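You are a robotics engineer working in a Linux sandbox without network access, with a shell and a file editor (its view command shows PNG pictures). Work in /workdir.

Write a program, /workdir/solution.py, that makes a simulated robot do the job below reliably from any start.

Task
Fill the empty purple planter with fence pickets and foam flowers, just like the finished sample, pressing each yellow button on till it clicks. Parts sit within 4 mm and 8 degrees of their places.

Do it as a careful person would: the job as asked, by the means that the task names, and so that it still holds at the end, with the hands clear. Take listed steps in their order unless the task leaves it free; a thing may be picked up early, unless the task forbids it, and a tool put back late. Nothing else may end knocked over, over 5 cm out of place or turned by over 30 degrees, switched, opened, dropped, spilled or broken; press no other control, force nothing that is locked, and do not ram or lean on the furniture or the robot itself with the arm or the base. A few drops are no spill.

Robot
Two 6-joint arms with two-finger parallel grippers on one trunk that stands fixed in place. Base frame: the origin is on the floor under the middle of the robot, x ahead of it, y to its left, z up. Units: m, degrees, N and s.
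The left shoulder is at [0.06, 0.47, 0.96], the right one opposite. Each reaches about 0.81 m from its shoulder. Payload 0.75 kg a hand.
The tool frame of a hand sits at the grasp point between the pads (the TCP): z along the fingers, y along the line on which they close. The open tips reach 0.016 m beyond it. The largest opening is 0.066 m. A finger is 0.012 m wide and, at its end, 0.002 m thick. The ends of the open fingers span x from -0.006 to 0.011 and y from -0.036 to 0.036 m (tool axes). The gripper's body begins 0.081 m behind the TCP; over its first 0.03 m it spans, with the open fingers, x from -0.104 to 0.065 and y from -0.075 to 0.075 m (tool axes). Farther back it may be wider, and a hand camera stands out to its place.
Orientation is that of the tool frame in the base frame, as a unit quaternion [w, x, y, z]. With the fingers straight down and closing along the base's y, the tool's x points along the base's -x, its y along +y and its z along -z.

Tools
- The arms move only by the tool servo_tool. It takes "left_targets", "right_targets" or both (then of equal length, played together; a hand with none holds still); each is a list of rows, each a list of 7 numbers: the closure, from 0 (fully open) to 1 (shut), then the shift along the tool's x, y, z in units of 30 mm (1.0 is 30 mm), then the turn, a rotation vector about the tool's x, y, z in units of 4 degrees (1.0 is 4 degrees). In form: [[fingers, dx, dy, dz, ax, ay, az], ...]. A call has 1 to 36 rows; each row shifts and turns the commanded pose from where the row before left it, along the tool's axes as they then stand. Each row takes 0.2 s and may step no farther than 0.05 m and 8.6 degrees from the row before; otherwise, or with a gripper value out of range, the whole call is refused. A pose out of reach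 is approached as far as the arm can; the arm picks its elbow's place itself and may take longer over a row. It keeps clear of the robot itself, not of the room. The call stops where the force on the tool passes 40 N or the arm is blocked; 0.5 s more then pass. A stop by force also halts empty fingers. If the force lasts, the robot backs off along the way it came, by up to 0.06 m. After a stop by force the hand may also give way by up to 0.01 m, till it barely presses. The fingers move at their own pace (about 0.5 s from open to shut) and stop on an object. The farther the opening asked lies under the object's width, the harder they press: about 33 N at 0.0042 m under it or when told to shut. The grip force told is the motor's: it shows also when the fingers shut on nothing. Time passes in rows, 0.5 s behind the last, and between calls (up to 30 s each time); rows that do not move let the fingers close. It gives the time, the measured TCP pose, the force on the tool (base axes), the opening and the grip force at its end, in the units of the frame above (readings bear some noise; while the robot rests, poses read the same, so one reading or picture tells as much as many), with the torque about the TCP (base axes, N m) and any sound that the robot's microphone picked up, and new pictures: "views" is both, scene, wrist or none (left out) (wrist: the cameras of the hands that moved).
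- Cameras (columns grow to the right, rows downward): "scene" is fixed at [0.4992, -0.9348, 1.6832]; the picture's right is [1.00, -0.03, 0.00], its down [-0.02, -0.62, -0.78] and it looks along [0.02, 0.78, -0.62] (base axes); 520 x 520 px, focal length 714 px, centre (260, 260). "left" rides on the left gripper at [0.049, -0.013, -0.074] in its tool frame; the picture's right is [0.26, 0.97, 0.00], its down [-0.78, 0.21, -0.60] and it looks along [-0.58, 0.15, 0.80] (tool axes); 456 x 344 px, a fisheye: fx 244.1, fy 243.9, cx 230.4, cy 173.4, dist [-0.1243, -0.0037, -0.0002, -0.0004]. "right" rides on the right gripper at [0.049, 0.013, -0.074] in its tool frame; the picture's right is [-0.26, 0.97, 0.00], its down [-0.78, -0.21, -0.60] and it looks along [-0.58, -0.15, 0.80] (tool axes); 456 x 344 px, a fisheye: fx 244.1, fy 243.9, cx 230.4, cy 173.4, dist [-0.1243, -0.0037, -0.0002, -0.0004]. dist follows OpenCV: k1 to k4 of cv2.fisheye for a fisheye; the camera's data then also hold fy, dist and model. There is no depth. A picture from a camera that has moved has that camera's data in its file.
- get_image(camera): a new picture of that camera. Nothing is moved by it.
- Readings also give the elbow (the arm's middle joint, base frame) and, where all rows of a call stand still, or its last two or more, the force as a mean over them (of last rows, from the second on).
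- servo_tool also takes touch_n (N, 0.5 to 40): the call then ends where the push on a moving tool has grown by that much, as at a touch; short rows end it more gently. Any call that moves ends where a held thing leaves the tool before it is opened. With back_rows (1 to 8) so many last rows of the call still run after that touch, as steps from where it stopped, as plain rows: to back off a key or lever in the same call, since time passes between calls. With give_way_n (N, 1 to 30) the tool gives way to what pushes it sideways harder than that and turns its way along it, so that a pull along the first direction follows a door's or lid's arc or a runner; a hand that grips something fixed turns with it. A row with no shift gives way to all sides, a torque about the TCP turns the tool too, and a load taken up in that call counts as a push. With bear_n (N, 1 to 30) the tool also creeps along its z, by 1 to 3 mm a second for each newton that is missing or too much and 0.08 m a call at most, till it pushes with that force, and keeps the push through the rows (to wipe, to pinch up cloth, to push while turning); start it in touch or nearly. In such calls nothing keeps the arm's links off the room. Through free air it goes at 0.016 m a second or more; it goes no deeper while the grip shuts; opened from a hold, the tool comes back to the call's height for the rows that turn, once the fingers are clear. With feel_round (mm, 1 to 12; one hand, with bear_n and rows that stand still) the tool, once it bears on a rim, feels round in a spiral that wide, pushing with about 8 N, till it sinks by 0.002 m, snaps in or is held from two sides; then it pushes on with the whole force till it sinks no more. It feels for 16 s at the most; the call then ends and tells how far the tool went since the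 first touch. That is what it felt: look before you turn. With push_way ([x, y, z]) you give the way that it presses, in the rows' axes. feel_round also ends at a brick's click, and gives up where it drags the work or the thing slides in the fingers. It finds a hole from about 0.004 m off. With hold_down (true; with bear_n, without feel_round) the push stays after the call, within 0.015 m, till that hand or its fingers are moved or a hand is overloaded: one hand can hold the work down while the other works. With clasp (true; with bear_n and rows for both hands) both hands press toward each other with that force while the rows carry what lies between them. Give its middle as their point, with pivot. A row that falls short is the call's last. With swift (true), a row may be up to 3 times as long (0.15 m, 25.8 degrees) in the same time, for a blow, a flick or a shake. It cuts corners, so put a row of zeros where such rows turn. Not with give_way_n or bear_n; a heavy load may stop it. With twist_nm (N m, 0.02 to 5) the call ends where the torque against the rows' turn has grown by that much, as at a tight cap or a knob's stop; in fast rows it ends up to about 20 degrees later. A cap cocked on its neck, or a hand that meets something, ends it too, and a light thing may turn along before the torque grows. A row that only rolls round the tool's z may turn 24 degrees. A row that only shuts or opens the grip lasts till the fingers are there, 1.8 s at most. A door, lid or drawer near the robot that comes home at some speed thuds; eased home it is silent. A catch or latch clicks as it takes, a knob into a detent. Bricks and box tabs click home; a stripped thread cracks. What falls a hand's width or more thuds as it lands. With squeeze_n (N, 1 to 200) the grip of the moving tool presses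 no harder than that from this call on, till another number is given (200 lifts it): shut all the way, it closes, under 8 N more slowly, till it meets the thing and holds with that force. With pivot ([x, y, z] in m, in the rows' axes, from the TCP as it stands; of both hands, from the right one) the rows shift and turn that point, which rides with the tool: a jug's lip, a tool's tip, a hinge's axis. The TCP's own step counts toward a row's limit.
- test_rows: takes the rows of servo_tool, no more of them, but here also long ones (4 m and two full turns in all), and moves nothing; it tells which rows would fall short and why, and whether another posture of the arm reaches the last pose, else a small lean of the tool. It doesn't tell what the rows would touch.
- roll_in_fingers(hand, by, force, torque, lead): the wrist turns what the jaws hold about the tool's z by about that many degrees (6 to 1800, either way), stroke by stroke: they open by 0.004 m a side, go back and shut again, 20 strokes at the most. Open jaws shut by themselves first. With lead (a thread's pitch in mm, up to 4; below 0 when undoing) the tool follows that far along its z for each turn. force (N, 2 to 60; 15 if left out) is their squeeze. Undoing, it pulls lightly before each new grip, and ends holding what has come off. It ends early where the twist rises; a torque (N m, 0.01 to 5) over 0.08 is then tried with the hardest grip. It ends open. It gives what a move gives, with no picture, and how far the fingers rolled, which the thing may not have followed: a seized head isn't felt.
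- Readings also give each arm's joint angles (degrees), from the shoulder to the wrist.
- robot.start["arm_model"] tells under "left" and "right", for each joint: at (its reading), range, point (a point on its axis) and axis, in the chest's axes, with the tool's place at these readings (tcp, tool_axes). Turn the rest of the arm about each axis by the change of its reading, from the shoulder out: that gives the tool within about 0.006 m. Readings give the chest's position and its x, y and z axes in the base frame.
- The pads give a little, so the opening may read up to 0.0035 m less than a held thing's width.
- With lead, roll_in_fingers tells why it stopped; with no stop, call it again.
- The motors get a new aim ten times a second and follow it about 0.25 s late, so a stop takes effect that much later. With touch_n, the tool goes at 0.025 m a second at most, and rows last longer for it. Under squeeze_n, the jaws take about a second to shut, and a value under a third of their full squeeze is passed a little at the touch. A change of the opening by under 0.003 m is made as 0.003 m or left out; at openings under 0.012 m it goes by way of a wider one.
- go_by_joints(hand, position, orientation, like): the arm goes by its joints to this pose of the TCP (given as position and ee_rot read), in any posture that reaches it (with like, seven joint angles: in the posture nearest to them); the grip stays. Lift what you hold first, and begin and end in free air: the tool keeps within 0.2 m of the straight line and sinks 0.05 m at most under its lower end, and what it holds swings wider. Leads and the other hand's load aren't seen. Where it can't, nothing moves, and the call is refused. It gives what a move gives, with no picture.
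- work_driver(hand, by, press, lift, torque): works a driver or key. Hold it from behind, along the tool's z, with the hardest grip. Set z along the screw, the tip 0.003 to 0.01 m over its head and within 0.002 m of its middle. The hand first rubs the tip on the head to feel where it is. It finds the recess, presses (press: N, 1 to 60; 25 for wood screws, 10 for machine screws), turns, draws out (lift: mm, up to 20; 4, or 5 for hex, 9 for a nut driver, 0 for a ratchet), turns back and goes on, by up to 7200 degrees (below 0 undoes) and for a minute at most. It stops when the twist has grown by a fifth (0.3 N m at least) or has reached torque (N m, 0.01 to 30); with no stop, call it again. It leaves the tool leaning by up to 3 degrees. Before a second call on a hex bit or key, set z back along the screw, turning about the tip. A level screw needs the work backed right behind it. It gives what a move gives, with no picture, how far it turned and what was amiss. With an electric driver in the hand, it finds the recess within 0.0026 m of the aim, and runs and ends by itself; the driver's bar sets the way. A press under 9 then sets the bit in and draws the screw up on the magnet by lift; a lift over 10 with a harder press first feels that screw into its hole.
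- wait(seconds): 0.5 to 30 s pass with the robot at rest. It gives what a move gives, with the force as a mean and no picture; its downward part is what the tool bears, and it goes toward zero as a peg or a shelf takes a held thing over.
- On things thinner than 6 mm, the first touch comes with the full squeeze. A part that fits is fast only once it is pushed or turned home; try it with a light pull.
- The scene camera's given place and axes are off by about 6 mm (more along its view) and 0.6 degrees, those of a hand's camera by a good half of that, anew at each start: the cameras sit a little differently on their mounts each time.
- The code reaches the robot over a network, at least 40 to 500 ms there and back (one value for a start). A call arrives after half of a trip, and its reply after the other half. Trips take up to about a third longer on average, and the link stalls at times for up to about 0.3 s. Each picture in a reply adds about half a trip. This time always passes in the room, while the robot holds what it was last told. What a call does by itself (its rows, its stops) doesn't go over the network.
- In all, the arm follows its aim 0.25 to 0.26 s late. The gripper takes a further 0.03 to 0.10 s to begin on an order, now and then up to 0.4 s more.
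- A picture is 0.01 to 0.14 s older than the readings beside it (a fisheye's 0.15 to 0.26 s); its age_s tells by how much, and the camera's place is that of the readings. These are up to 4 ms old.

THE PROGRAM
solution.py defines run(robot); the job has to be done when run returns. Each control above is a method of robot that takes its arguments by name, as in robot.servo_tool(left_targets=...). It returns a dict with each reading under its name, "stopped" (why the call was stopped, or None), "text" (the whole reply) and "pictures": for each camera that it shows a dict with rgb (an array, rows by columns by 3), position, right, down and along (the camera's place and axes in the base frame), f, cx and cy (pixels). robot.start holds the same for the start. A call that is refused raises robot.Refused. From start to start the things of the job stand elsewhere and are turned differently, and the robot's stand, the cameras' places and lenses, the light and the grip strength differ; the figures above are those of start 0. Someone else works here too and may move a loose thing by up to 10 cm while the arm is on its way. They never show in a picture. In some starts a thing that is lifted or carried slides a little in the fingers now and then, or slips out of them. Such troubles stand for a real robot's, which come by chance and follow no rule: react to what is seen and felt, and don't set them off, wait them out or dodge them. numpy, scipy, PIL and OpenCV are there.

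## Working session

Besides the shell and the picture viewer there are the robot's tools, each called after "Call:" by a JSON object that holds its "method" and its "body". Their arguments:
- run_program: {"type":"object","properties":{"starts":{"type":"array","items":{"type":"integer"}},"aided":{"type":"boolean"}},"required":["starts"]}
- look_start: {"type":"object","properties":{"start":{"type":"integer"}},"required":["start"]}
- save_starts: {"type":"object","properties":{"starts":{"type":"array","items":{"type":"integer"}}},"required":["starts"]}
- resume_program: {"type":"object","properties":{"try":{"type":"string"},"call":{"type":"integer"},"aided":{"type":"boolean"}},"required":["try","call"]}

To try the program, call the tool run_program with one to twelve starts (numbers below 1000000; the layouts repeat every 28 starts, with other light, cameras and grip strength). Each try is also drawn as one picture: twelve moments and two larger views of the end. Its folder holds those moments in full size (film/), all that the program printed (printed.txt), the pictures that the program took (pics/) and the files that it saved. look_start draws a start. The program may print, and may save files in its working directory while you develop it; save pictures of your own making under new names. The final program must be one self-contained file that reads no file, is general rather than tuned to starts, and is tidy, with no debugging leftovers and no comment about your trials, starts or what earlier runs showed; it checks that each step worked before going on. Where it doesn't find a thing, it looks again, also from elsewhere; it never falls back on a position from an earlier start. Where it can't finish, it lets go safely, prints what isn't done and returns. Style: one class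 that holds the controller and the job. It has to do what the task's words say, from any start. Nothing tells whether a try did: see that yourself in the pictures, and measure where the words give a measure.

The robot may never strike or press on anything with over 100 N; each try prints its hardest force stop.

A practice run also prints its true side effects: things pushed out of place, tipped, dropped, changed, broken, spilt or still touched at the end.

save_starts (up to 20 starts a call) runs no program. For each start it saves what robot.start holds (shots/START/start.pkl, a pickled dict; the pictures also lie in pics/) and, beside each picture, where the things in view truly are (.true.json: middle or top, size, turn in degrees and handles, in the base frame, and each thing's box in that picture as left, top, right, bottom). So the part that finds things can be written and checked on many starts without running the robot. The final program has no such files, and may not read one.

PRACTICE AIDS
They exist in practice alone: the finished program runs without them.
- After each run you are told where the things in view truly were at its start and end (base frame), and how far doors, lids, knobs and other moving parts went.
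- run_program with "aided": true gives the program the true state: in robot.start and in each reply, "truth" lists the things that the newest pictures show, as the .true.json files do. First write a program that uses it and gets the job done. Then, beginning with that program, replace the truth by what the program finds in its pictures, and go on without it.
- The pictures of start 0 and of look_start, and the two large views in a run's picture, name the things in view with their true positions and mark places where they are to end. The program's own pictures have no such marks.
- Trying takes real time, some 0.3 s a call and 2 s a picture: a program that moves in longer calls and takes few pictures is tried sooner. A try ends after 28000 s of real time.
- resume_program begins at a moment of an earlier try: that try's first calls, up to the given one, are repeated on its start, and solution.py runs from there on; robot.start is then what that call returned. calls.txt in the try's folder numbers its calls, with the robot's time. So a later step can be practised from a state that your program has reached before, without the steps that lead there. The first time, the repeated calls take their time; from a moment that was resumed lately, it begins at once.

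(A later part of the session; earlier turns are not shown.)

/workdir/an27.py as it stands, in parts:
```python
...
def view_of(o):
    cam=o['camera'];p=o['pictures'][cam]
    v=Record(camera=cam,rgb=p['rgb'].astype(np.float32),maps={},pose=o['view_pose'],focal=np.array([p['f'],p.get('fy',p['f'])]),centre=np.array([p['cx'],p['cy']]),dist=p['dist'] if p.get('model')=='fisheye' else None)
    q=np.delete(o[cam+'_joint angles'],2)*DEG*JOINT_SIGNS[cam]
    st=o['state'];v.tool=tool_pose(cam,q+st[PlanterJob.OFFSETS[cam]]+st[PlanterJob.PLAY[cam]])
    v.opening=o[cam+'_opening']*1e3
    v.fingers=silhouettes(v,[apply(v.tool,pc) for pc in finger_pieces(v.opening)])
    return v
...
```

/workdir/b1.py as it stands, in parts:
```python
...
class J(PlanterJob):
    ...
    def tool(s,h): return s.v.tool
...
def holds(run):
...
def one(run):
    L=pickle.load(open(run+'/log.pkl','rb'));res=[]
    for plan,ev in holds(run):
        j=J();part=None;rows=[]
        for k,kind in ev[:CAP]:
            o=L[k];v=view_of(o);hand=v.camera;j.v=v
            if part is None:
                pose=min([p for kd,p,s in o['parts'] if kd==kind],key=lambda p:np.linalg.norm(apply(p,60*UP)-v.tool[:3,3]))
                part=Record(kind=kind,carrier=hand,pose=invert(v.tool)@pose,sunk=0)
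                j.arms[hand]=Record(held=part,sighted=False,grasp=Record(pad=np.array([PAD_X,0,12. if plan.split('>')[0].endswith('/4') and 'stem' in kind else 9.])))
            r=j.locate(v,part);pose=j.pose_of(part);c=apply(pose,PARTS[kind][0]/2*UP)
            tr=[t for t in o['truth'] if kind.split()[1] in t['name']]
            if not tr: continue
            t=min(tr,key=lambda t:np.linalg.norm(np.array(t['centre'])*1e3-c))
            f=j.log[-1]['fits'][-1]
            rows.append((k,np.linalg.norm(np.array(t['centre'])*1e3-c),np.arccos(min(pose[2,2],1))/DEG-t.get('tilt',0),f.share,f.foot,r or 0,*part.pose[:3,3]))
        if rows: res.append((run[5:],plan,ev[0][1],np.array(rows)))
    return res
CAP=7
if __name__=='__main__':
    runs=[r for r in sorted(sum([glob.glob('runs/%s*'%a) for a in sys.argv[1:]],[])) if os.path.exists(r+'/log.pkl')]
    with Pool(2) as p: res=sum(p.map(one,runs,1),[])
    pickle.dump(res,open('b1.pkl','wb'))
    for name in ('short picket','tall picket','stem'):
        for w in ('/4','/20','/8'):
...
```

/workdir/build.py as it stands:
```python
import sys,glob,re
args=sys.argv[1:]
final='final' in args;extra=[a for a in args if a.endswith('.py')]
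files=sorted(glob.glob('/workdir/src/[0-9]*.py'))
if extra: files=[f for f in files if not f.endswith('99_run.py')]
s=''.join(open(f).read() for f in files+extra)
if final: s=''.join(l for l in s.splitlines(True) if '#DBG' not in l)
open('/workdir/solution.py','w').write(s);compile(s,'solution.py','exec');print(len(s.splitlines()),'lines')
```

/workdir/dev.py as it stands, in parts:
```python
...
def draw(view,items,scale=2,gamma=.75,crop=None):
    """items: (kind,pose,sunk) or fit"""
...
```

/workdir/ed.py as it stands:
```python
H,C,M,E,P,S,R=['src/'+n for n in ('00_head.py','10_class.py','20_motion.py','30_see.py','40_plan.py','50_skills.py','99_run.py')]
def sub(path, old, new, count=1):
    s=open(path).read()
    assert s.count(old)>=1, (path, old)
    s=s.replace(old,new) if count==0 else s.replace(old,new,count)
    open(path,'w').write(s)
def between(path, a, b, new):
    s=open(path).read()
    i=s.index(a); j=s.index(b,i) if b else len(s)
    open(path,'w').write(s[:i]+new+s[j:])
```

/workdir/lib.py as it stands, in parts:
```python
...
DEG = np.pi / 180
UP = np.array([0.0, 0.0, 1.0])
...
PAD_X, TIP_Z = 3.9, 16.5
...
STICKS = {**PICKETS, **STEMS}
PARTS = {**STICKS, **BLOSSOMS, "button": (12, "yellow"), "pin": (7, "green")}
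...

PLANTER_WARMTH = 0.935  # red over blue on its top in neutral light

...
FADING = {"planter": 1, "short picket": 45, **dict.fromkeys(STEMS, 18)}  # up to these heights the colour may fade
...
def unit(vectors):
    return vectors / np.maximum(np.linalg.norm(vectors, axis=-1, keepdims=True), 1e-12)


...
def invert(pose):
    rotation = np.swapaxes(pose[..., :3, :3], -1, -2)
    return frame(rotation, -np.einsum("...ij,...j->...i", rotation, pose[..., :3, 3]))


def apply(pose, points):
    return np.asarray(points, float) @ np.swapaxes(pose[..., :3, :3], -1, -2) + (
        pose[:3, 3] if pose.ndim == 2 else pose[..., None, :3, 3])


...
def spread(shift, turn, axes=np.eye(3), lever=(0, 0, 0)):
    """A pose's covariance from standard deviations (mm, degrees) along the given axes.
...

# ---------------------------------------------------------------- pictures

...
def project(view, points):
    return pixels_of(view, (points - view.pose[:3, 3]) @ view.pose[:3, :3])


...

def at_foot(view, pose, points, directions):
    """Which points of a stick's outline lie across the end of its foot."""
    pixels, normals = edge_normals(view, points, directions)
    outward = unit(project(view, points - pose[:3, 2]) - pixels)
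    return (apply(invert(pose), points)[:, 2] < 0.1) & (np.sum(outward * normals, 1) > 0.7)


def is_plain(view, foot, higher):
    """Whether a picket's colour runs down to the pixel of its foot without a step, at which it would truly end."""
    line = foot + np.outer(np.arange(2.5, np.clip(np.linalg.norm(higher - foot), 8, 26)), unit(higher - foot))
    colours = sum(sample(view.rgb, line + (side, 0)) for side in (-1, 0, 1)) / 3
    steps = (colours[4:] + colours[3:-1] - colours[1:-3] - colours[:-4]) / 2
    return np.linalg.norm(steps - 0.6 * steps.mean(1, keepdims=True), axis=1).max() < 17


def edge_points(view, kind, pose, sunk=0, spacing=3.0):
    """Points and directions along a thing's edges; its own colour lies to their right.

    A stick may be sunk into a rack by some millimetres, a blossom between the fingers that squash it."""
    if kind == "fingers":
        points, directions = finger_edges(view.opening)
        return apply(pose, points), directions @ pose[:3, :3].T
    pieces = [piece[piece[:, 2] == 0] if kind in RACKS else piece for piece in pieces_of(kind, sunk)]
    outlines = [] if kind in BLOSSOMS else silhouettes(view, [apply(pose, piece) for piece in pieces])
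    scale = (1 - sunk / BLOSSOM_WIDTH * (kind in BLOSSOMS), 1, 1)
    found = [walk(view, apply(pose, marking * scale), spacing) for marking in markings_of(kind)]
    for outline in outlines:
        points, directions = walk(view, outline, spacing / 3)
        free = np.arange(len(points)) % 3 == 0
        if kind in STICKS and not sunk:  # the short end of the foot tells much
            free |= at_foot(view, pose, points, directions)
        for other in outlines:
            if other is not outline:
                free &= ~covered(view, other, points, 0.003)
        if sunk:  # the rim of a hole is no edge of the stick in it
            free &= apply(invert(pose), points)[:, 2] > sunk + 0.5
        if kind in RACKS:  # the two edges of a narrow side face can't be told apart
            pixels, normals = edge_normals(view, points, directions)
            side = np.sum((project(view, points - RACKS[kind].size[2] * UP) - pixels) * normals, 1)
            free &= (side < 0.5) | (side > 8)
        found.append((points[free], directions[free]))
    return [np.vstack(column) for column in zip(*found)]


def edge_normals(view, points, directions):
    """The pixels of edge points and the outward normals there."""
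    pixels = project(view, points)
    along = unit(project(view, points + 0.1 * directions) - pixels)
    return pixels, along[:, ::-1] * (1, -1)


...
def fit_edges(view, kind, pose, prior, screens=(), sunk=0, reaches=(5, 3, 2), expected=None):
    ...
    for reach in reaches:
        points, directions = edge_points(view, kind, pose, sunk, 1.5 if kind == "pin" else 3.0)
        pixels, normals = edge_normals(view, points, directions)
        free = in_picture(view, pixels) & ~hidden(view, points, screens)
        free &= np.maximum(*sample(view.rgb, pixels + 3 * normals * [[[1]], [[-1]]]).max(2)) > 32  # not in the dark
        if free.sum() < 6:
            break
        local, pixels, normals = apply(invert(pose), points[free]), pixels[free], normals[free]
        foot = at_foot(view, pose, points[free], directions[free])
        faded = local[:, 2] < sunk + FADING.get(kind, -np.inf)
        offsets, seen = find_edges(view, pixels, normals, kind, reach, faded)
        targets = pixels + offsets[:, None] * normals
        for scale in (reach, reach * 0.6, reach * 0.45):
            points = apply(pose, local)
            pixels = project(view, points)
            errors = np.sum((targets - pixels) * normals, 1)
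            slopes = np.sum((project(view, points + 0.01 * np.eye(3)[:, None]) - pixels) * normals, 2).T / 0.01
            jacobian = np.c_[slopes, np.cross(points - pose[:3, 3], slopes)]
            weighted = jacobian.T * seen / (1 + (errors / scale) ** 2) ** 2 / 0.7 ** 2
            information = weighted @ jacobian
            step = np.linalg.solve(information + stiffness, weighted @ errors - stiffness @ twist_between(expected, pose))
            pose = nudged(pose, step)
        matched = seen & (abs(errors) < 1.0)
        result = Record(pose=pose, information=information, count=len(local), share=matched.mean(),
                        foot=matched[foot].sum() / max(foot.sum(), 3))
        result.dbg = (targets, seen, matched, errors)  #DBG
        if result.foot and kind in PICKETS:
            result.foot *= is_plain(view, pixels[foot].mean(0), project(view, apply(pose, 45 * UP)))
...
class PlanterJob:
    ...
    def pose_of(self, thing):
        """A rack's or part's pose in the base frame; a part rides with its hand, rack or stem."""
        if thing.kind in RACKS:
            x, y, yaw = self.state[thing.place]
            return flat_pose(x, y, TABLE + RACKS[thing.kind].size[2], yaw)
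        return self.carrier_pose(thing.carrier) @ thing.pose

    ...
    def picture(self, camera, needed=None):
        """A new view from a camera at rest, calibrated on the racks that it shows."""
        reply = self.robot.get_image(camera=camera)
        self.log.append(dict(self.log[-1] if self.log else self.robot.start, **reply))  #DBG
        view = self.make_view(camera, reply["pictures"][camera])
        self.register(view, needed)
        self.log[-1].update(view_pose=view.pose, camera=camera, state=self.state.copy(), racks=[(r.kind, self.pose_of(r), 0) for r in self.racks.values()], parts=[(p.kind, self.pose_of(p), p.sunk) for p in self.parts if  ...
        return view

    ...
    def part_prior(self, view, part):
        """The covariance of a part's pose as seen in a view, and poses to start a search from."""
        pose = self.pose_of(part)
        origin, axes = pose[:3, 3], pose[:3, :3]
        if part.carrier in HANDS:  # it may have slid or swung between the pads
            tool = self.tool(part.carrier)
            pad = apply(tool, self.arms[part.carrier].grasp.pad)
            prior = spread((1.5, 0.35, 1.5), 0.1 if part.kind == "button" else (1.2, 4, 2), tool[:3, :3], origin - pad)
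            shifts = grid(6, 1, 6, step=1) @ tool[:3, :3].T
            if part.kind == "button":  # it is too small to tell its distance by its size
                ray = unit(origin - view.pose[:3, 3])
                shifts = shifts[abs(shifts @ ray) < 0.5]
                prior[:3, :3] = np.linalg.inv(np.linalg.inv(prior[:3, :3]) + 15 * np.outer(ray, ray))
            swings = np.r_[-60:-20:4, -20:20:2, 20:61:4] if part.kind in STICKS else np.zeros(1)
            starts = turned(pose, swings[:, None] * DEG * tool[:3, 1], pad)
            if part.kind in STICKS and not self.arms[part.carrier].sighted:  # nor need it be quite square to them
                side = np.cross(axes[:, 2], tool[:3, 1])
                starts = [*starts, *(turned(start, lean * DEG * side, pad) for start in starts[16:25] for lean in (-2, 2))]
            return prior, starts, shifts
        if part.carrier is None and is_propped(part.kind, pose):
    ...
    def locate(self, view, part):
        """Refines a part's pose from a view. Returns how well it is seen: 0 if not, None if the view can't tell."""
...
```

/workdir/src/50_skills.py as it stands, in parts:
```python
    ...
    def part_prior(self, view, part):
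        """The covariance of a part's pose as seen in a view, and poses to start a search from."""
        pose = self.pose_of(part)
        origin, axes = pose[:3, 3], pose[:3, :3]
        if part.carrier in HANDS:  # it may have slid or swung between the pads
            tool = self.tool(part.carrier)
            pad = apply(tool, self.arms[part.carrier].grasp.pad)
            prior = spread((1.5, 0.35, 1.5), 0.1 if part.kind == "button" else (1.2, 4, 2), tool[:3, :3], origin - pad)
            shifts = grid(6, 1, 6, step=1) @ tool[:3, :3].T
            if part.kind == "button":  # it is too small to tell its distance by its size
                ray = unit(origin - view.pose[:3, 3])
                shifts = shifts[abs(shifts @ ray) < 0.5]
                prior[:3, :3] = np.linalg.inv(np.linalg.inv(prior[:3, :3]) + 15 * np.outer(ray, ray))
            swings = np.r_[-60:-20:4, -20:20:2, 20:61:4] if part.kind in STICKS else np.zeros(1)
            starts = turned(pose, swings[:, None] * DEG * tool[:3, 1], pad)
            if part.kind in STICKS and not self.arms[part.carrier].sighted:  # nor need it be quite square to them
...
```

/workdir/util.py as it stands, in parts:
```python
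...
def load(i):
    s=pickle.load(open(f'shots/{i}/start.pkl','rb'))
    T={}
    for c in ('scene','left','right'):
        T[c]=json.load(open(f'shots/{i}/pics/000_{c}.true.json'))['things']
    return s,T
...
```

```bash
cd /workdir && cat > b5.py <<'EOF'
"""in-hand benchmark: caches the held-stick pictures, then replays. prints z error of middle, tilt error"""
from b1 import *
def cache(run):
    L=pickle.load(open(run+'/log.pkl','rb'));res=[]
    for plan,ev in holds(run):
        rows=[]
        for k,kind in ev[:9]:
            o=L[k]
            if 'view_pose' not in o: break
            v=view_of(o);v.rgb=o['pictures'][v.camera]['rgb']
            pose=min([p for kd,p,s in o['parts'] if kd==kind],key=lambda p:np.linalg.norm(apply(p,60*UP)-v.tool[:3,3]));c=apply(pose,PARTS[kind][0]/2*UP)
            tr=[t for t in o['truth'] if kind.split()[1] in t['name']]
            t=min(tr,key=lambda t:np.linalg.norm(np.array(t['centre'])*1e3-c)) if tr else None
            rk=min(o['racks'],key=lambda r:np.linalg.norm(r[1][:3,3]-pose[:3,3]))
            rt=[x for x in o['truth'] if ('doll' in x['name'] or 'holder' in x['name']) and np.linalg.norm(np.array(x['centre'][:2])*1e3-rk[1][:2,3])<15]
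            off=np.r_[rk[1][:2,3]-np.array(rt[0]['centre'][:2])*1e3,0] if rt else np.zeros(3)
            ok=t is not None and np.linalg.norm(np.array(t['centre'])*1e3-c)<25
            rows.append((k,v,pose,np.array(t['centre'])*1e3+off if ok else None,t.get('tilt',0) if ok else None,pose[2,3]-rk[1][2,3]))
        if rows: res.append((run[5:],plan,ev[0][1],rows))
    return res
def replay(h):
    run,plan,kind,rows=h;j=J();part=None;out=[]
    for k,v,pose,c,tilt,height in rows:
        v=Record(**vars(v));v.rgb=v.rgb.astype(np.float32);v.maps={};j.v=v
        if part is None:
            part=Record(kind=kind,carrier=v.camera,pose=invert(v.tool)@pose,sunk=0)
            j.arms[v.camera]=Record(held=part,sighted=False,grasp=Record(pad=np.array([PAD_X,0,12. if plan.split('>')[0].endswith('/4') and 'stem' in kind else 9.])))
        r=j.locate(v,part);p=j.pose_of(part);f=j.log[-1]['fits'][-1]
        if c is not None and height<32 and k!=rows[0][0]: out.append((k,*(apply(p,PARTS[kind][0]/2*UP)-c),np.arccos(min(p[2,2],1))/DEG-tilt,f.share,f.foot))
    return run,plan,kind,np.array(out).reshape(-1,7)
if __name__=='__main__':
    if sys.argv[1:2]==['cache']:
        runs=[r for r in sorted(sum([glob.glob('runs/%s*'%a) for a in sys.argv[2:]],[])) if os.path.exists(r+'/log.pkl')]
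        with Pool(2) as p: pickle.dump(sum(p.map(cache,runs,1),[]),open('b5.pkl','wb'))
    H=pickle.load(open('b5.pkl','rb'));t0=time.time()
    with Pool(2) as p: res=p.map(replay,H,4)
    pickle.dump(res,open('b5r.pkl','wb'))
    for name,w in (('short picket','/20'),('tall picket','/20'),('stem','/4'),('stem','/8')):
        sel=[r[3] for r in res if name in r[2] and r[1].split('>')[0].endswith(w) and len(r[3])]
        a=np.vstack([s[:3] for s in sel]);b=np.vstack(sel)
        print('%-12s %-3s holds %d | first 3: z mean %.2f rms %.2f >2: %.2f tilt rms %.2f share %.2f foot %.2f| all: z rms %.2f >2: %.2f tilt %.2f'%(name,w,len(sel),a[:,3].mean(),np.sqrt(np.mean(np.minimum(a[:,3]**2,36))),(abs(a[:,3])>2).mean(),np.sqrt(np.mean(np.minimum(a[:,4]**2,64))),a[:,5].mean(),a[:,6].mean(),np.sqrt(np.mean(np.minimum(b[:,3]**2,36))),(abs(b[:,3])>2).mean(),np.sqrt(np.mean(np.minimum(b[:,4]**2,64)))))
    print('%.0fs'%(time.time()-t0))
EOF
free -g | head -2; timeout 570 python3 b5.py cache 028 029 032; ls -la b5.pkl
```

```text
               total        used        free      shared  buff/cache   available
Mem:               3           0           3           0           0           3
short picket /20 holds 64 | first 3: z mean -1.07 rms 1.28 >2: 0.11 tilt rms 1.05 share 0.81 foot 0.86| all: z rms 1.38 >2: 0.11 tilt 1.22
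tall picket  /20 holds 58 | first 3: z mean -0.26 rms 1.12 >2: 0.07 tilt rms 1.06 share 0.81 foot 0.85| all: z rms 1.15 >2: 0.08 tilt 1.14
stem         /4  holds 40 | first 3: z mean -0.44 rms 1.17 >2: 0.05 tilt rms 1.23 share 0.79 foot 0.90| all: z rms 1.38 >2: 0.06 tilt 1.23
stem         /8  holds 35 | first 3: z mean -0.55 rms 1.42 >2: 0.16 tilt rms 2.50 share 0.79 foot 0.96| all: z rms 2.06 >2: 0.26 tilt 3.48
160s
-rw-r--r-- 1 agent agent 474110527 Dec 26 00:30 b5.pkl
```

```bash
cd /workdir && cp -r src src_032 && cat > /tmp/e.py <<'EOF'
from ed import *
sub(H,'''            weighted = jacobian.T * seen / (1 + (errors / scale) ** 2) ** 2 / 0.7 ** 2
''','''            weights = seen / (1 + (errors / scale) ** 2) ** 2 / 0.7 ** 2
            # Blur makes a thin part look thicker or thinner all round, which tells nothing of its distance.
            common = (kind in STICKS) * weights @ jacobian / (weights.sum() + 1 / BLUR ** 2)
            weighted = (jacobian - common).T * weights
''')
sub(H,'''PLANTER_WARMTH =''','''BLUR = 0.4
PLANTER_WARMTH =''')
EOF
PYTHONPATH=. python3 /tmp/e.py; python3 b5.py
```

```text
short picket /20 holds 64 | first 3: z mean -1.10 rms 1.31 >2: 0.11 tilt rms 0.84 share 0.79 foot 0.85| all: z rms 1.30 >2: 0.10 tilt 0.87
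tall picket  /20 holds 58 | first 3: z mean -0.45 rms 1.11 >2: 0.07 tilt rms 1.04 share 0.79 foot 0.85| all: z rms 1.15 >2: 0.08 tilt 1.13
stem         /4  holds 40 | first 3: z mean -0.14 rms 1.01 >2: 0.05 tilt rms 1.22 share 0.78 foot 0.89| all: z rms 1.01 >2: 0.04 tilt 1.22
stem         /8  holds 35 | first 3: z mean -0.22 rms 0.79 >2: 0.04 tilt rms 1.87 share 0.77 foot 0.92| all: z rms 0.95 >2: 0.06 tilt 2.68
175s
```

```bash
cd /workdir && cat > b6.py <<'EOF'
import pickle,numpy as np,sys
res=pickle.load(open('b5r.pkl','rb'))
for run,plan,kind,a in res:
    if len(a) and (abs(a[:,4]).max()>float(sys.argv[1]) or abs(a[:,3]).max()>float(sys.argv[2])): print(run.replace('_start','_'),plan,' '.join('%d:z%+.1f/t%+.0f/%.1f'%(r[0],r[3],r[4],r[5]) for r in a[[0,1,-1]] if len(a)>1))
EOF
python3 b6.py 3 2.6
```

```text
028_199 spi+67:R42/20 461:z-3.0/t-1/0.7 463:z-2.8/t-0/0.6 463:z-2.8/t-0/0.6
028_201 spi+67:R10/4>h-67 138:z+5.2/t+0/0.8 140:z+5.8/t+0/0.8 216:z+5.5/t+1/0.9
028_201 spi+67:R36/20 912:z-3.1/t-1/0.8 914:z-4.2/t-1/0.7 914:z-4.2/t-1/0.7
028_201 sst+55:R25/4 1060:z-2.5/t-0/0.7 1062:z-1.8/t-1/0.5 1131:z-1.5/t-2/0.8
028_203 tpi-22:R42/20>p+67 1650:z+0.1/t+1/0.7 1652:z-0.5/t-0/0.8 1738:z-1.3/t-1/0.8
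028_205 sst+55:L25/4 98:z+3.3/t-3/0.7 100:z+3.9/t-2/0.7 100:z+3.9/t-2/0.7
028_205 spi+67:L36/4 145:z-1.2/t-4/0.8 147:z-0.4/t-4/0.8 166:z-0.2/t-3/0.8
028_8 mst-55:R48/8 46:z-0.7/t+2/0.8 48:z-0.6/t-3/0.8 62:z-1.2/t-3/0.8
028_8 tpi+22:R36/4 486:z-1.6/t-1/0.3 488:z-1.6/t-1/0.5 591:z-6.8/t-2/0.5
028_8 tpi+22:L10/20 1801:z-2.9/t-1/0.5 1803:z-0.6/t-1/0.8 1803:z-0.6/t-1/0.8
029_207 tpi-22:R18/20>h-67 216:z-2.6/t+0/0.9 218:z-1.8/t-2/0.9 218:z-1.8/t-2/0.9
032_14 tpi-22:L64/20 313:z+1.8/t-0/0.8 315:z+1.2/t-1/0.9 349:z+2.6/t-4/0.9
032_230 mst-55:L48/8 101:z+0.1/t-1/0.6 103:z+0.3/t-1/0.6 115:z-0.8/t-4/0.7
032_231 spi-67:L25/20 159:z-1.2/t-1/0.8 161:z-2.7/t+0/0.9 161:z-2.7/t+0/0.9
032_232 mst-55:L48/8 104:z-1.2/t-2/0.8 106:z-0.9/t-1/0.8 205:z-0.4/t-5/0.9
032_232 mst-55:L56/8 980:z-1.0/t-4/0.7 982:z-1.9/t-6/0.8 1073:z-2.1/t-6/0.7Traceback (most recent call last):
  File "/workdir/b6.py", line 4, in <module>
    if len(a) and (abs(a[:,4]).max()>float(sys.argv[1]) or abs(a[:,3]).max()>float(sys.argv[2])): print(run.replace('_start','_'),plan,' '.join('%d:z%+.1f/t%+.0f/%.1f'%(r[0],r[3],r[4],r[5]) for r in a[[0,1,-1]] if len(a)>1))
                                                                                                                                                                                                       ~^^^^^^^^^^
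IndexError: index 1 is out of bounds for axis 0 with size 1
```

```bash
cd /workdir && cat > b7.py <<'EOF'
from b5 import *
H=pickle.load(open('b5.pkl','rb'));ims=[]
want=[int(k) for k in sys.argv[2].split(',')]
for run,plan,kind,rows in H:
    if sys.argv[1] not in run or not any(r[0] in want for r in rows): continue
    j=J();part=None
    for k,v,pose,c,tilt,height in rows:
        v.rgb=v.rgb.astype(np.float32);j.v=v
        if part is None:
            part=Record(kind=kind,carrier=v.camera,pose=invert(v.tool)@pose,sunk=0)
            j.arms[v.camera]=Record(held=part,sighted=False,grasp=Record(pad=np.array([PAD_X,0,12. if plan.split('>')[0].endswith('/4') and 'stem' in kind else 9.])))
        j.locate(v,part);p=j.pose_of(part)
        print(k,*j.out[-1][4:-1],np.round(j.out[-1][-1],1),'tilt %.1f'%(np.arccos(p[2,2])/DEG),tilt,(apply(p,PARTS[kind][0]/2*UP)-c).round(1) if c is not None else '')
        if k in want:
            px=project(v,apply(p,[(0,0,0),(0,0,PARTS[kind][0])]));x0=px[:,0].mean()-48
            ims.append(draw(v,[j.log[-1]['fits'][-1]],3,gamma=.6,crop=(x0,0,x0+96,290)))
cv2.imwrite('v/a.png',np.hstack([cv2.resize(i,(288,870)) for i in ims]))
EOF
python3 b7.py 232 100,102,205,982
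```

```text
100 *0.54/85/0.6 0.50/84/0.6 0.52/84/0.6 [ 0.1 -0.6  0.3 -1.2 -0.3  0.2] tilt 1.2 1 [ 2.2 -0.9 -1.5]
102 *0.49/84/0.4 0.59/79/0.4 0.57/79/0.4 [-0.1 -0.1 -0.  -0.1  0.1 -0. ] tilt 3.3 4 [ 0.3  1.4 -1.1]
104 0.52/83/0.0 *0.82/80/0.8 0.82/80/0.8 [ 0.7  1.5 -0.2  1.5 -0.3 -0.2] tilt 2.4 4 [ 1.6  0.5 -1.2]
106 *0.85/80/0.8 0.83/78/0.7 0.83/78/0.7 [-0.1 -0.2 -0.1 -0.2  0.1  0. ] tilt 2.6 4 [ 1.6  1.1 -0.9]
129 *0.88/80/0.9 0.83/82/0.7 0.84/81/0.8 [ 0.1 -0.   0.   0.  -0.1  0. ] tilt 2.2 4 [ 1.4  0.6 -0.7]
149 *0.72/81/1.0 0.84/81/0.8 0.84/81/0.8 [-0.7 -0.5 -0.1 -0.4  0.7 -0.2] tilt 3.3 7 [ 1.5  0.2 -0.3]
162 *0.85/78/0.9 0.83/75/0.7 0.83/76/0.8 [-0.4 -0.3 -0.1 -0.3  0.5 -0.1] tilt 3.3 7 [ 1.7 -0.  -0.7]
182 *0.86/77/0.7 0.81/84/0.6 0.83/83/0.7 [-0.7 -0.5 -0.1 -0.5  0.7 -0.2] tilt 3.4 9 [ 1.7 -0.3 -1.2]
205 0.88/76/0.7 *0.89/82/0.8 0.89/82/0.8 [-2.  -2.7  0.8 -2.5  1.7  0.2] tilt 5.8 11 [ 1.4 -1.3 -0.4]
976 *0.99/72/1.0 0.97/72/0.9 0.99/72/1.0 [-0.2  0.6  1.9  1.2 -0.3  0.3] tilt 88.0 88 [ 2.9  1.7 -1.1]
978 0.59/73/0.8 *0.77/73/0.8 0.79/72/0.9 [ 1.6  0.2 -0.8 -0.  -3.6  0.3] tilt 4.2 1 [ 1.9  1.6 -1.7]
980 0.53/75/0.8 *0.68/74/0.8 0.65/74/0.8 [-0.1  0.8 -0.4  0.9 -0.2 -0.3] tilt 2.8 7 [ 2.2  0.5 -1. ]
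982 0.71/75/0.6 *0.77/74/0.9 0.76/76/0.9 [ 0.9 -0.2  0.6 -0.  -2.   0.2] tilt 0.9 7 [ 0.9 -0.  -1.9]
1010 *0.82/74/1.0 0.80/76/0.9 0.83/76/0.9 [-0.  -0.1 -0.1 -0.1  0.   0. ] tilt 0.9 7 [ 0.7  0.4 -2.1]
1029 0.60/77/0.6 *0.85/78/1.0 0.85/78/1.0 [-2.2  0.6 -0.3  0.8  0.7 -0.3] tilt 2.1 11 [-1.3 -0.1 -1.6]
1043 *0.68/75/0.9 0.73/75/0.9 0.73/75/0.9 [ 1.1 -0.1  0.2 -0.2 -1.1  0.2] tilt 0.8 9 [-0.5  0.4 -2.7]
1058 0.67/78/0.7 *0.81/77/0.9 0.78/78/0.9 [ 0.5  0.7  0.2  0.9 -0.7 -0.3] tilt 1.2 8 [-1.3 -0.8 -2.1]
1073 *0.67/76/0.9 0.76/75/0.9 0.76/75/0.9 [ 0.9 -0.2  0.1 -0.3 -0.9  0.2] tilt 1.5 7 [-0.5  0.4 -2.1]
```

View /workdir/v/a.png

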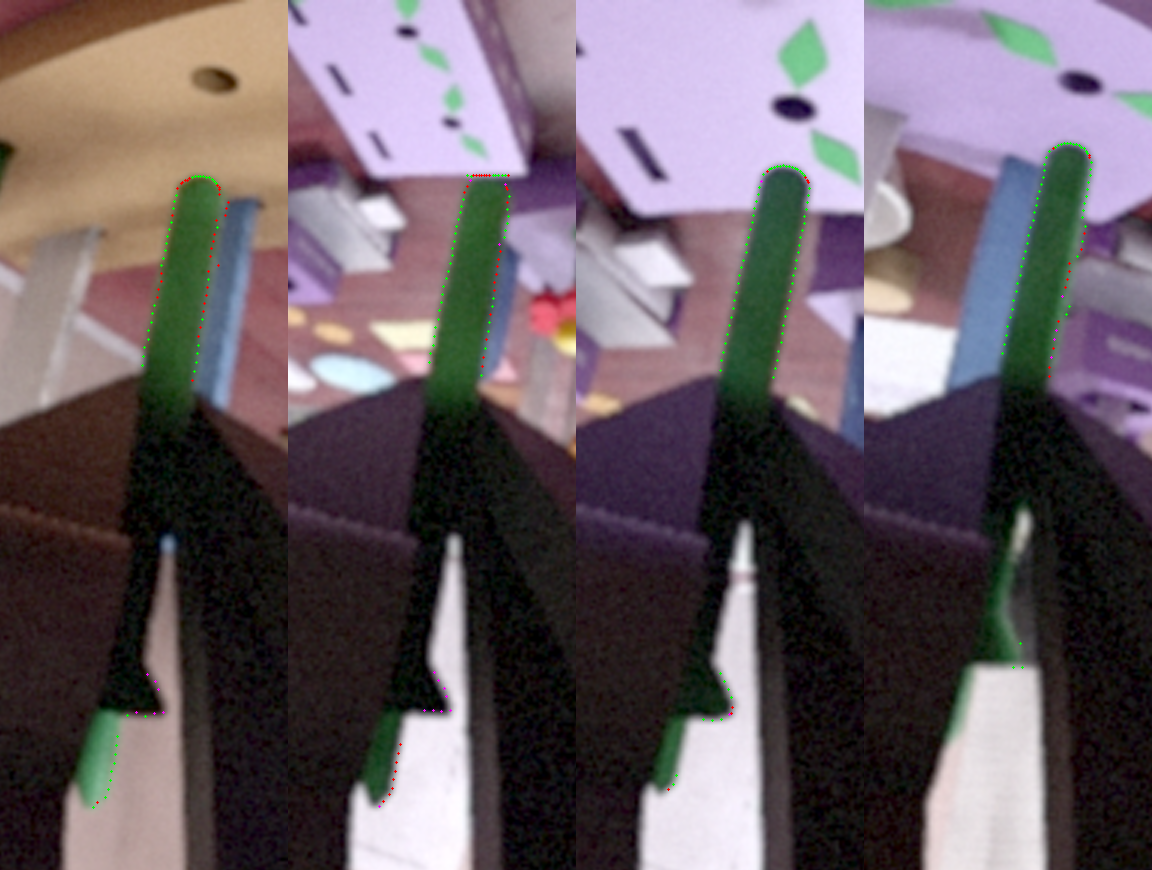

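```bash
cd /workdir && cat > /tmp/e.py <<'EOF'
from ed import *
sub(H,'''        faded = local[:, 2] < sunk + FADING.get(kind, -np.inf)
''','''        faded = local[:, 2] < sunk + FADING.get(kind, -np.inf)
        faded |= (kind in STICKS) & (apply(invert(view.tool), points[free])[:, 2] < 0)  # in the hand's shadow
''')
EOF
PYTHONPATH=. python3 /tmp/e.py; python3 b5.py; sed -i 's/prior = spread((1.5, 0.35, 1.5), 0.1 if part.kind == "button" else (1.2, 4, 2)/prior = spread((1.5, 0.6, 1.5), 0.1 if part.kind == "button" else (2.5, 4, 2.5)/' src/50_skills.py; python3 b5.py
```

```text
short picket /20 holds 64 | first 3: z mean -1.08 rms 1.28 >2: 0.10 tilt rms 0.86 share 0.79 foot 0.85| all: z rms 1.27 >2: 0.10 tilt 0.88
tall picket  /20 holds 58 | first 3: z mean -0.40 rms 1.09 >2: 0.06 tilt rms 1.03 share 0.79 foot 0.85| all: z rms 1.13 >2: 0.07 tilt 1.13
stem         /4  holds 40 | first 3: z mean -0.14 rms 1.01 >2: 0.05 tilt rms 1.22 share 0.78 foot 0.89| all: z rms 1.01 >2: 0.04 tilt 1.22
stem         /8  holds 35 | first 3: z mean -0.16 rms 0.74 >2: 0.04 tilt rms 1.68 share 0.79 foot 0.91| all: z rms 0.91 >2: 0.06 tilt 2.49
156s
short picket /20 holds 64 | first 3: z mean -1.03 rms 1.22 >2: 0.08 tilt rms 0.83 share 0.80 foot 0.85| all: z rms 1.23 >2: 0.08 tilt 0.84
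tall picket  /20 holds 58 | first 3: z mean -0.29 rms 1.06 >2: 0.04 tilt rms 0.99 share 0.80 foot 0.85| all: z rms 1.10 >2: 0.05 tilt 1.09
stem         /4  holds 40 | first 3: z mean -0.13 rms 0.80 >2: 0.03 tilt rms 1.23 share 0.79 foot 0.89| all: z rms 0.80 >2: 0.03 tilt 1.26
stem         /8  holds 35 | first 3: z mean -0.13 rms 0.75 >2: 0.02 tilt rms 1.49 share 0.79 foot 0.91| all: z rms 0.86 >2: 0.04 tilt 2.26
159s
```

```bash
cd /workdir && cp -r src /tmp/src_a && cat > /tmp/e.py <<'EOF'
from ed import *
between(H,'def at_foot(view, pose, points, directions):','def is_plain(','''def facing(view, pose, points, directions):
    """How squarely the edges of a stick face toward its foot (1) or its head (-1) in the picture."""
    pixels, normals = edge_normals(view, points, directions)
    return np.sum(unit(project(view, points - pose[:3, 2]) - pixels) * normals, 1)


''')
sub(H,'''        if kind in STICKS and not sunk:  # the short end of the foot tells much
            free |= at_foot(view, pose, points, directions)''','''        if kind in STICKS and not sunk:  # the short edges across it tell much
            free |= abs(facing(view, pose, points, directions)) > 0.7''')
sub(H,'''        foot = at_foot(view, pose, points[free], directions[free])''','''        foot = (local[:, 2] < 0.1) & (facing(view, pose, points[free], directions[free]) > 0.7)''')
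EOF
PYTHONPATH=. python3 /tmp/e.py; python3 b5.py; cp -r src /tmp/src_b; cat > /tmp/e.py <<'EOF'
from ed import *
sub(S,'''            prior = spread((1.5, 0.6, 1.5), 0.1 if part.kind == "button" else (2.5, 4, 2.5), tool[:3, :3], origin - pad)
''','''            prior = spread((1.5, 0.35, 1.5), 0.1 if part.kind == "button" else (1.2, 4, 2), tool[:3, :3], origin - pad)
            if part.kind in STICKS:  # mostly along itself
                along = np.c_[np.cross(tool[:3, 1], axes[:, 2]), tool[:3, 1], axes[:, 2]]
                prior = spread((0.6 if self.arms[part.carrier].sighted else 1.2, 0.6, 1.8), (2.5, 4, 2.5), along, origin - pad)
''')
EOF
PYTHONPATH=. python3 /tmp/e.py; python3 b5.py
```

```text
short picket /20 holds 64 | first 3: z mean -1.10 rms 1.30 >2: 0.09 tilt rms 0.81 share 0.80 foot 0.85| all: z rms 1.30 >2: 0.09 tilt 0.80
tall picket  /20 holds 58 | first 3: z mean -0.29 rms 1.02 >2: 0.04 tilt rms 1.09 share 0.78 foot 0.86| all: z rms 1.06 >2: 0.05 tilt 1.18
stem         /4  holds 40 | first 3: z mean -0.09 rms 0.75 >2: 0.02 tilt rms 1.27 share 0.80 foot 0.89| all: z rms 0.74 >2: 0.02 tilt 1.31
stem         /8  holds 35 | first 3: z mean -0.18 rms 0.93 >2: 0.06 tilt rms 1.91 share 0.79 foot 0.91| all: z rms 1.19 >2: 0.11 tilt 2.82
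160s
short picket /20 holds 64 | first 3: z mean -1.07 rms 1.25 >2: 0.07 tilt rms 0.78 share 0.79 foot 0.84| all: z rms 1.26 >2: 0.08 tilt 0.77
tall picket  /20 holds 58 | first 3: z mean -0.44 rms 1.27 >2: 0.05 tilt rms 1.05 share 0.78 foot 0.85| all: z rms 1.28 >2: 0.06 tilt 1.15
stem         /4  holds 40 | first 3: z mean -0.23 rms 0.80 >2: 0.02 tilt rms 1.26 share 0.80 foot 0.89| all: z rms 0.79 >2: 0.02 tilt 1.29
stem         /8  holds 35 | first 3: z mean -0.08 rms 0.67 >2: 0.01 tilt rms 1.11 share 0.78 foot 0.91| all: z rms 0.76 >2: 0.01 tilt 1.64
155s
```

```bash
cd /workdir && cat > k1.py <<'EOF'
import glob,sys,re,numpy as np
G={}
for run in sorted(sum([glob.glob('runs/%s*'%a) for a in sys.argv[1:]],[])):
    plan='';att=0
    for l in open(run+'/dbg.txt'):
        w=l.replace('[',' ').replace(']',' ').split()
        if len(w)<3: continue
        if w[1]=='PLAN': plan=w[2].split('=')[0].split('>')[0]
        if w[1]=='attempt': att=int(w[2])
        if w[1]=='contact' and w[2] in('True','False') and att==0: G.setdefault(plan[:3].replace('mst','st').replace('sst','st').replace('tst','st')+'/'+plan.split('/')[1],[]).append((w[2]=='True',float(w[5]),float(w[6]),float(w[7])))
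for k,a in sorted(G.items()):
    a=np.array(a);ok=a[:,0]>0
    print(k,len(a),'first ok %.2f'%ok.mean(),'| in: ahead %.2f+-%.2f side %.2f+-%.2f'%(a[ok,2].mean(),a[ok,2].std(),a[ok,3].mean(),a[ok,3].std()),'| miss z',np.sort(a[~ok,1]).round(1))
EOF
python3 k1.py 028 029 030 031 032; sed -i 's/a\[\[0,1,-1\]\] if len(a)>1/a[[0,-1]]/' b6.py; python3 b6.py 9 3 | cut -c1-100
```

```text
spi/20 90 first ok 0.69 | in: ahead 0.00+-0.61 side 0.23+-0.51 | miss z [-2.5 -2.  -1.7 -1.6 -1.6 -1.6 -1.5 -1.4 -1.4 -1.3 -1.2 -1.2 -1.1 -1.1
 -1.1 -1.  -1.  -0.9 -0.9 -0.8 -0.8 -0.7 -0.6  0.5  2.3  2.7  2.8  3.4]
spi/4 13 first ok 0.77 | in: ahead -0.41+-1.22 side 0.26+-0.65 | miss z [-1.9  0.8  4.2]
st/4 62 first ok 0.81 | in: ahead 0.75+-0.74 side 0.06+-0.50 | miss z [-3.3 -2.7 -1.9 -1.1 -1.1 -1.  -0.9 -0.8 -0.6 -0.5 -0.2  0.2]
st/8 39 first ok 0.46 | in: ahead 0.71+-1.12 side 0.25+-0.78 | miss z [-3.9 -3.4 -2.8 -1.8 -1.8 -1.5 -1.3 -1.  -0.9 -0.6 -0.5 -0.5 -0.5 -0.4
 -0.4 -0.3 -0.2 -0.2  0.   0.1  0.2]
tpi/20 88 first ok 0.81 | in: ahead 0.19+-0.86 side 0.13+-0.49 | miss z [-3.8 -2.  -1.3 -1.1 -1.1 -0.9 -0.6 -0.4  1.2  1.3  2.   2.4  2.4  2.6
  2.8  4.4  4.7]
tpi/4 17 first ok 0.53 | in: ahead -0.56+-0.41 side 0.38+-0.88 | miss z [-5.6 -1.8 -1.8 -1.4 -0.5 -0.4  3.2  3.7]
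028_201 spi+67:R10/4>h-67 138:z+5.1/t-1/0.8 216:z+5.7/t-1/0.8
028_201 spi+67:R36/20 912:z-1.9/t+1/0.6 914:z-3.1/t+1/0.7
028_8 tpi+22:R36/4 486:z-2.3/t+6/0.3 591:z-7.5/t-2/0.5
032_233 tpi-22:L0/20 384:z-4.9/t+1/1.0 402:z-5.8/t+0/0.8
```

```bash
cd /workdir && cat > b8.py <<'EOF'
from b5 import *
H=pickle.load(open('b5.pkl','rb'));ims=[]
for run,plan,kind,rows in [h for h in H if h[2]=='short picket' and '/20' in h[1] and len(h[3])>2][3::11]:
    j=J();part=None
    for k,v,pose,c,tilt,height in rows[:3]:
        v.rgb=v.rgb.astype(np.float32);j.v=v
        if part is None:
            part=Record(kind=kind,carrier=v.camera,pose=invert(v.tool)@pose,sunk=0)
            j.arms[v.camera]=Record(held=part,sighted=False,grasp=Record(pad=np.array([PAD_X,0,9.])));e0=(apply(pose,50*UP)-c) if c is not None else 0
        j.locate(v,part);p=j.pose_of(part)
    print(run,plan,'initial',np.round(e0,1),'then',(apply(p,50*UP)-c).round(1) if c is not None else '')
    px=project(v,apply(p,[(0,0,0),(0,0,PARTS[kind][0])]));x0=px[:,0].mean()-60
    ims.append(draw(v,[j.log[-1]['fits'][-1]],2,gamma=.6,crop=(x0,0,x0+120,300)))
cv2.imwrite('v/a.png',np.hstack([cv2.resize(i,(240,600)) for i in ims]))
EOF
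python3 b8.py
```

```text
028_start14 spi+67:L48/20 initial [ 0.7  1.4 -1.4] then [ 2.5  0.6 -0.8]
028_start8 spi+67:R42/20 initial [ 1.3 -1.6  0.1] then [ 0.6  0.2 -1.1]
029_start212 spi+67:R48/20 initial [ 1.3 -0.9 -3.1] then [ 0.3  0.4 -1.2]
032_start14 spi+67:R25/20>h-67 initial [ 1.3 -0.5 -0.9] then [ 1.5  0.1 -0.9]
032_start231 spi-67:R48/20>p+67 initial [ 0.3 -1.1 -1. ] then [ 2.   0.3 -1. ]
032_start234 spi-67:R48/20>h-67 initial [ 0.5 -1.  -1.5] then [ 1.  -0.4 -0.3]
```

View /workdir/v/a.png

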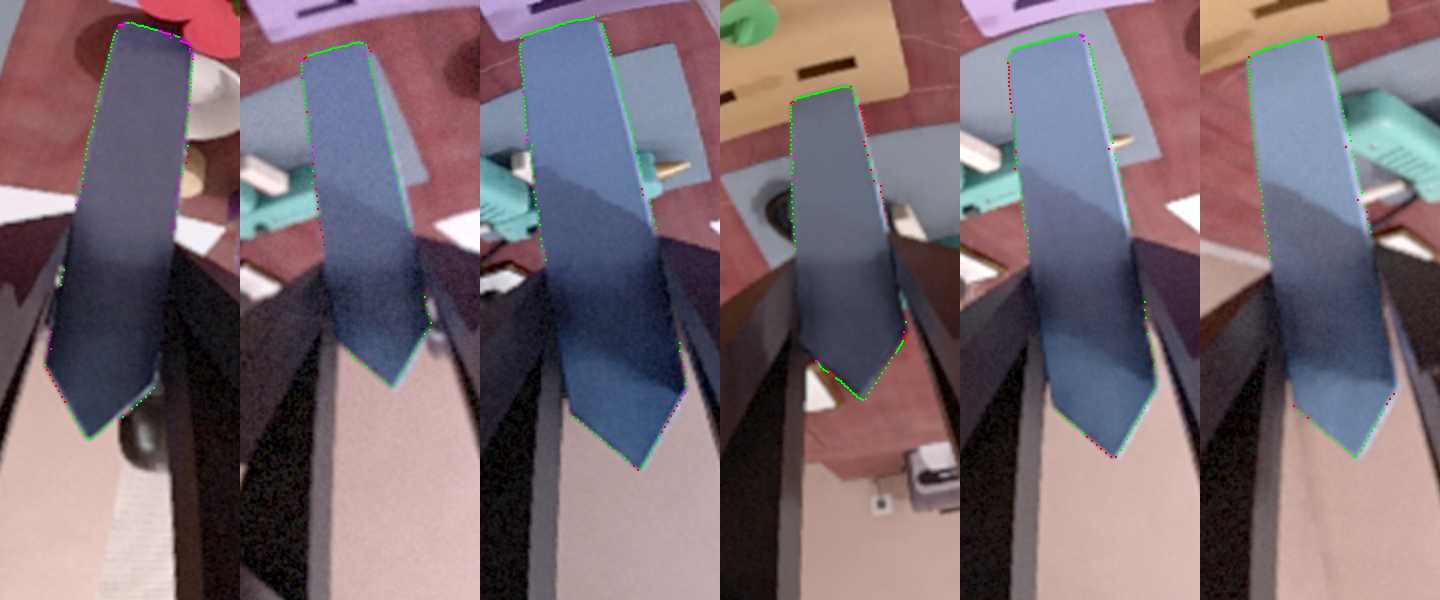

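```bash
cd /workdir && python3 build.py && wc -l solution.py src/*.py
```

```text
2165 lines
  2165 solution.py
   730 src/00_head.py
   259 src/10_class.py
   212 src/20_motion.py
   248 src/30_see.py
   175 src/40_plan.py
   460 src/50_skills.py
    81 src/99_run.py
  4330 total
```

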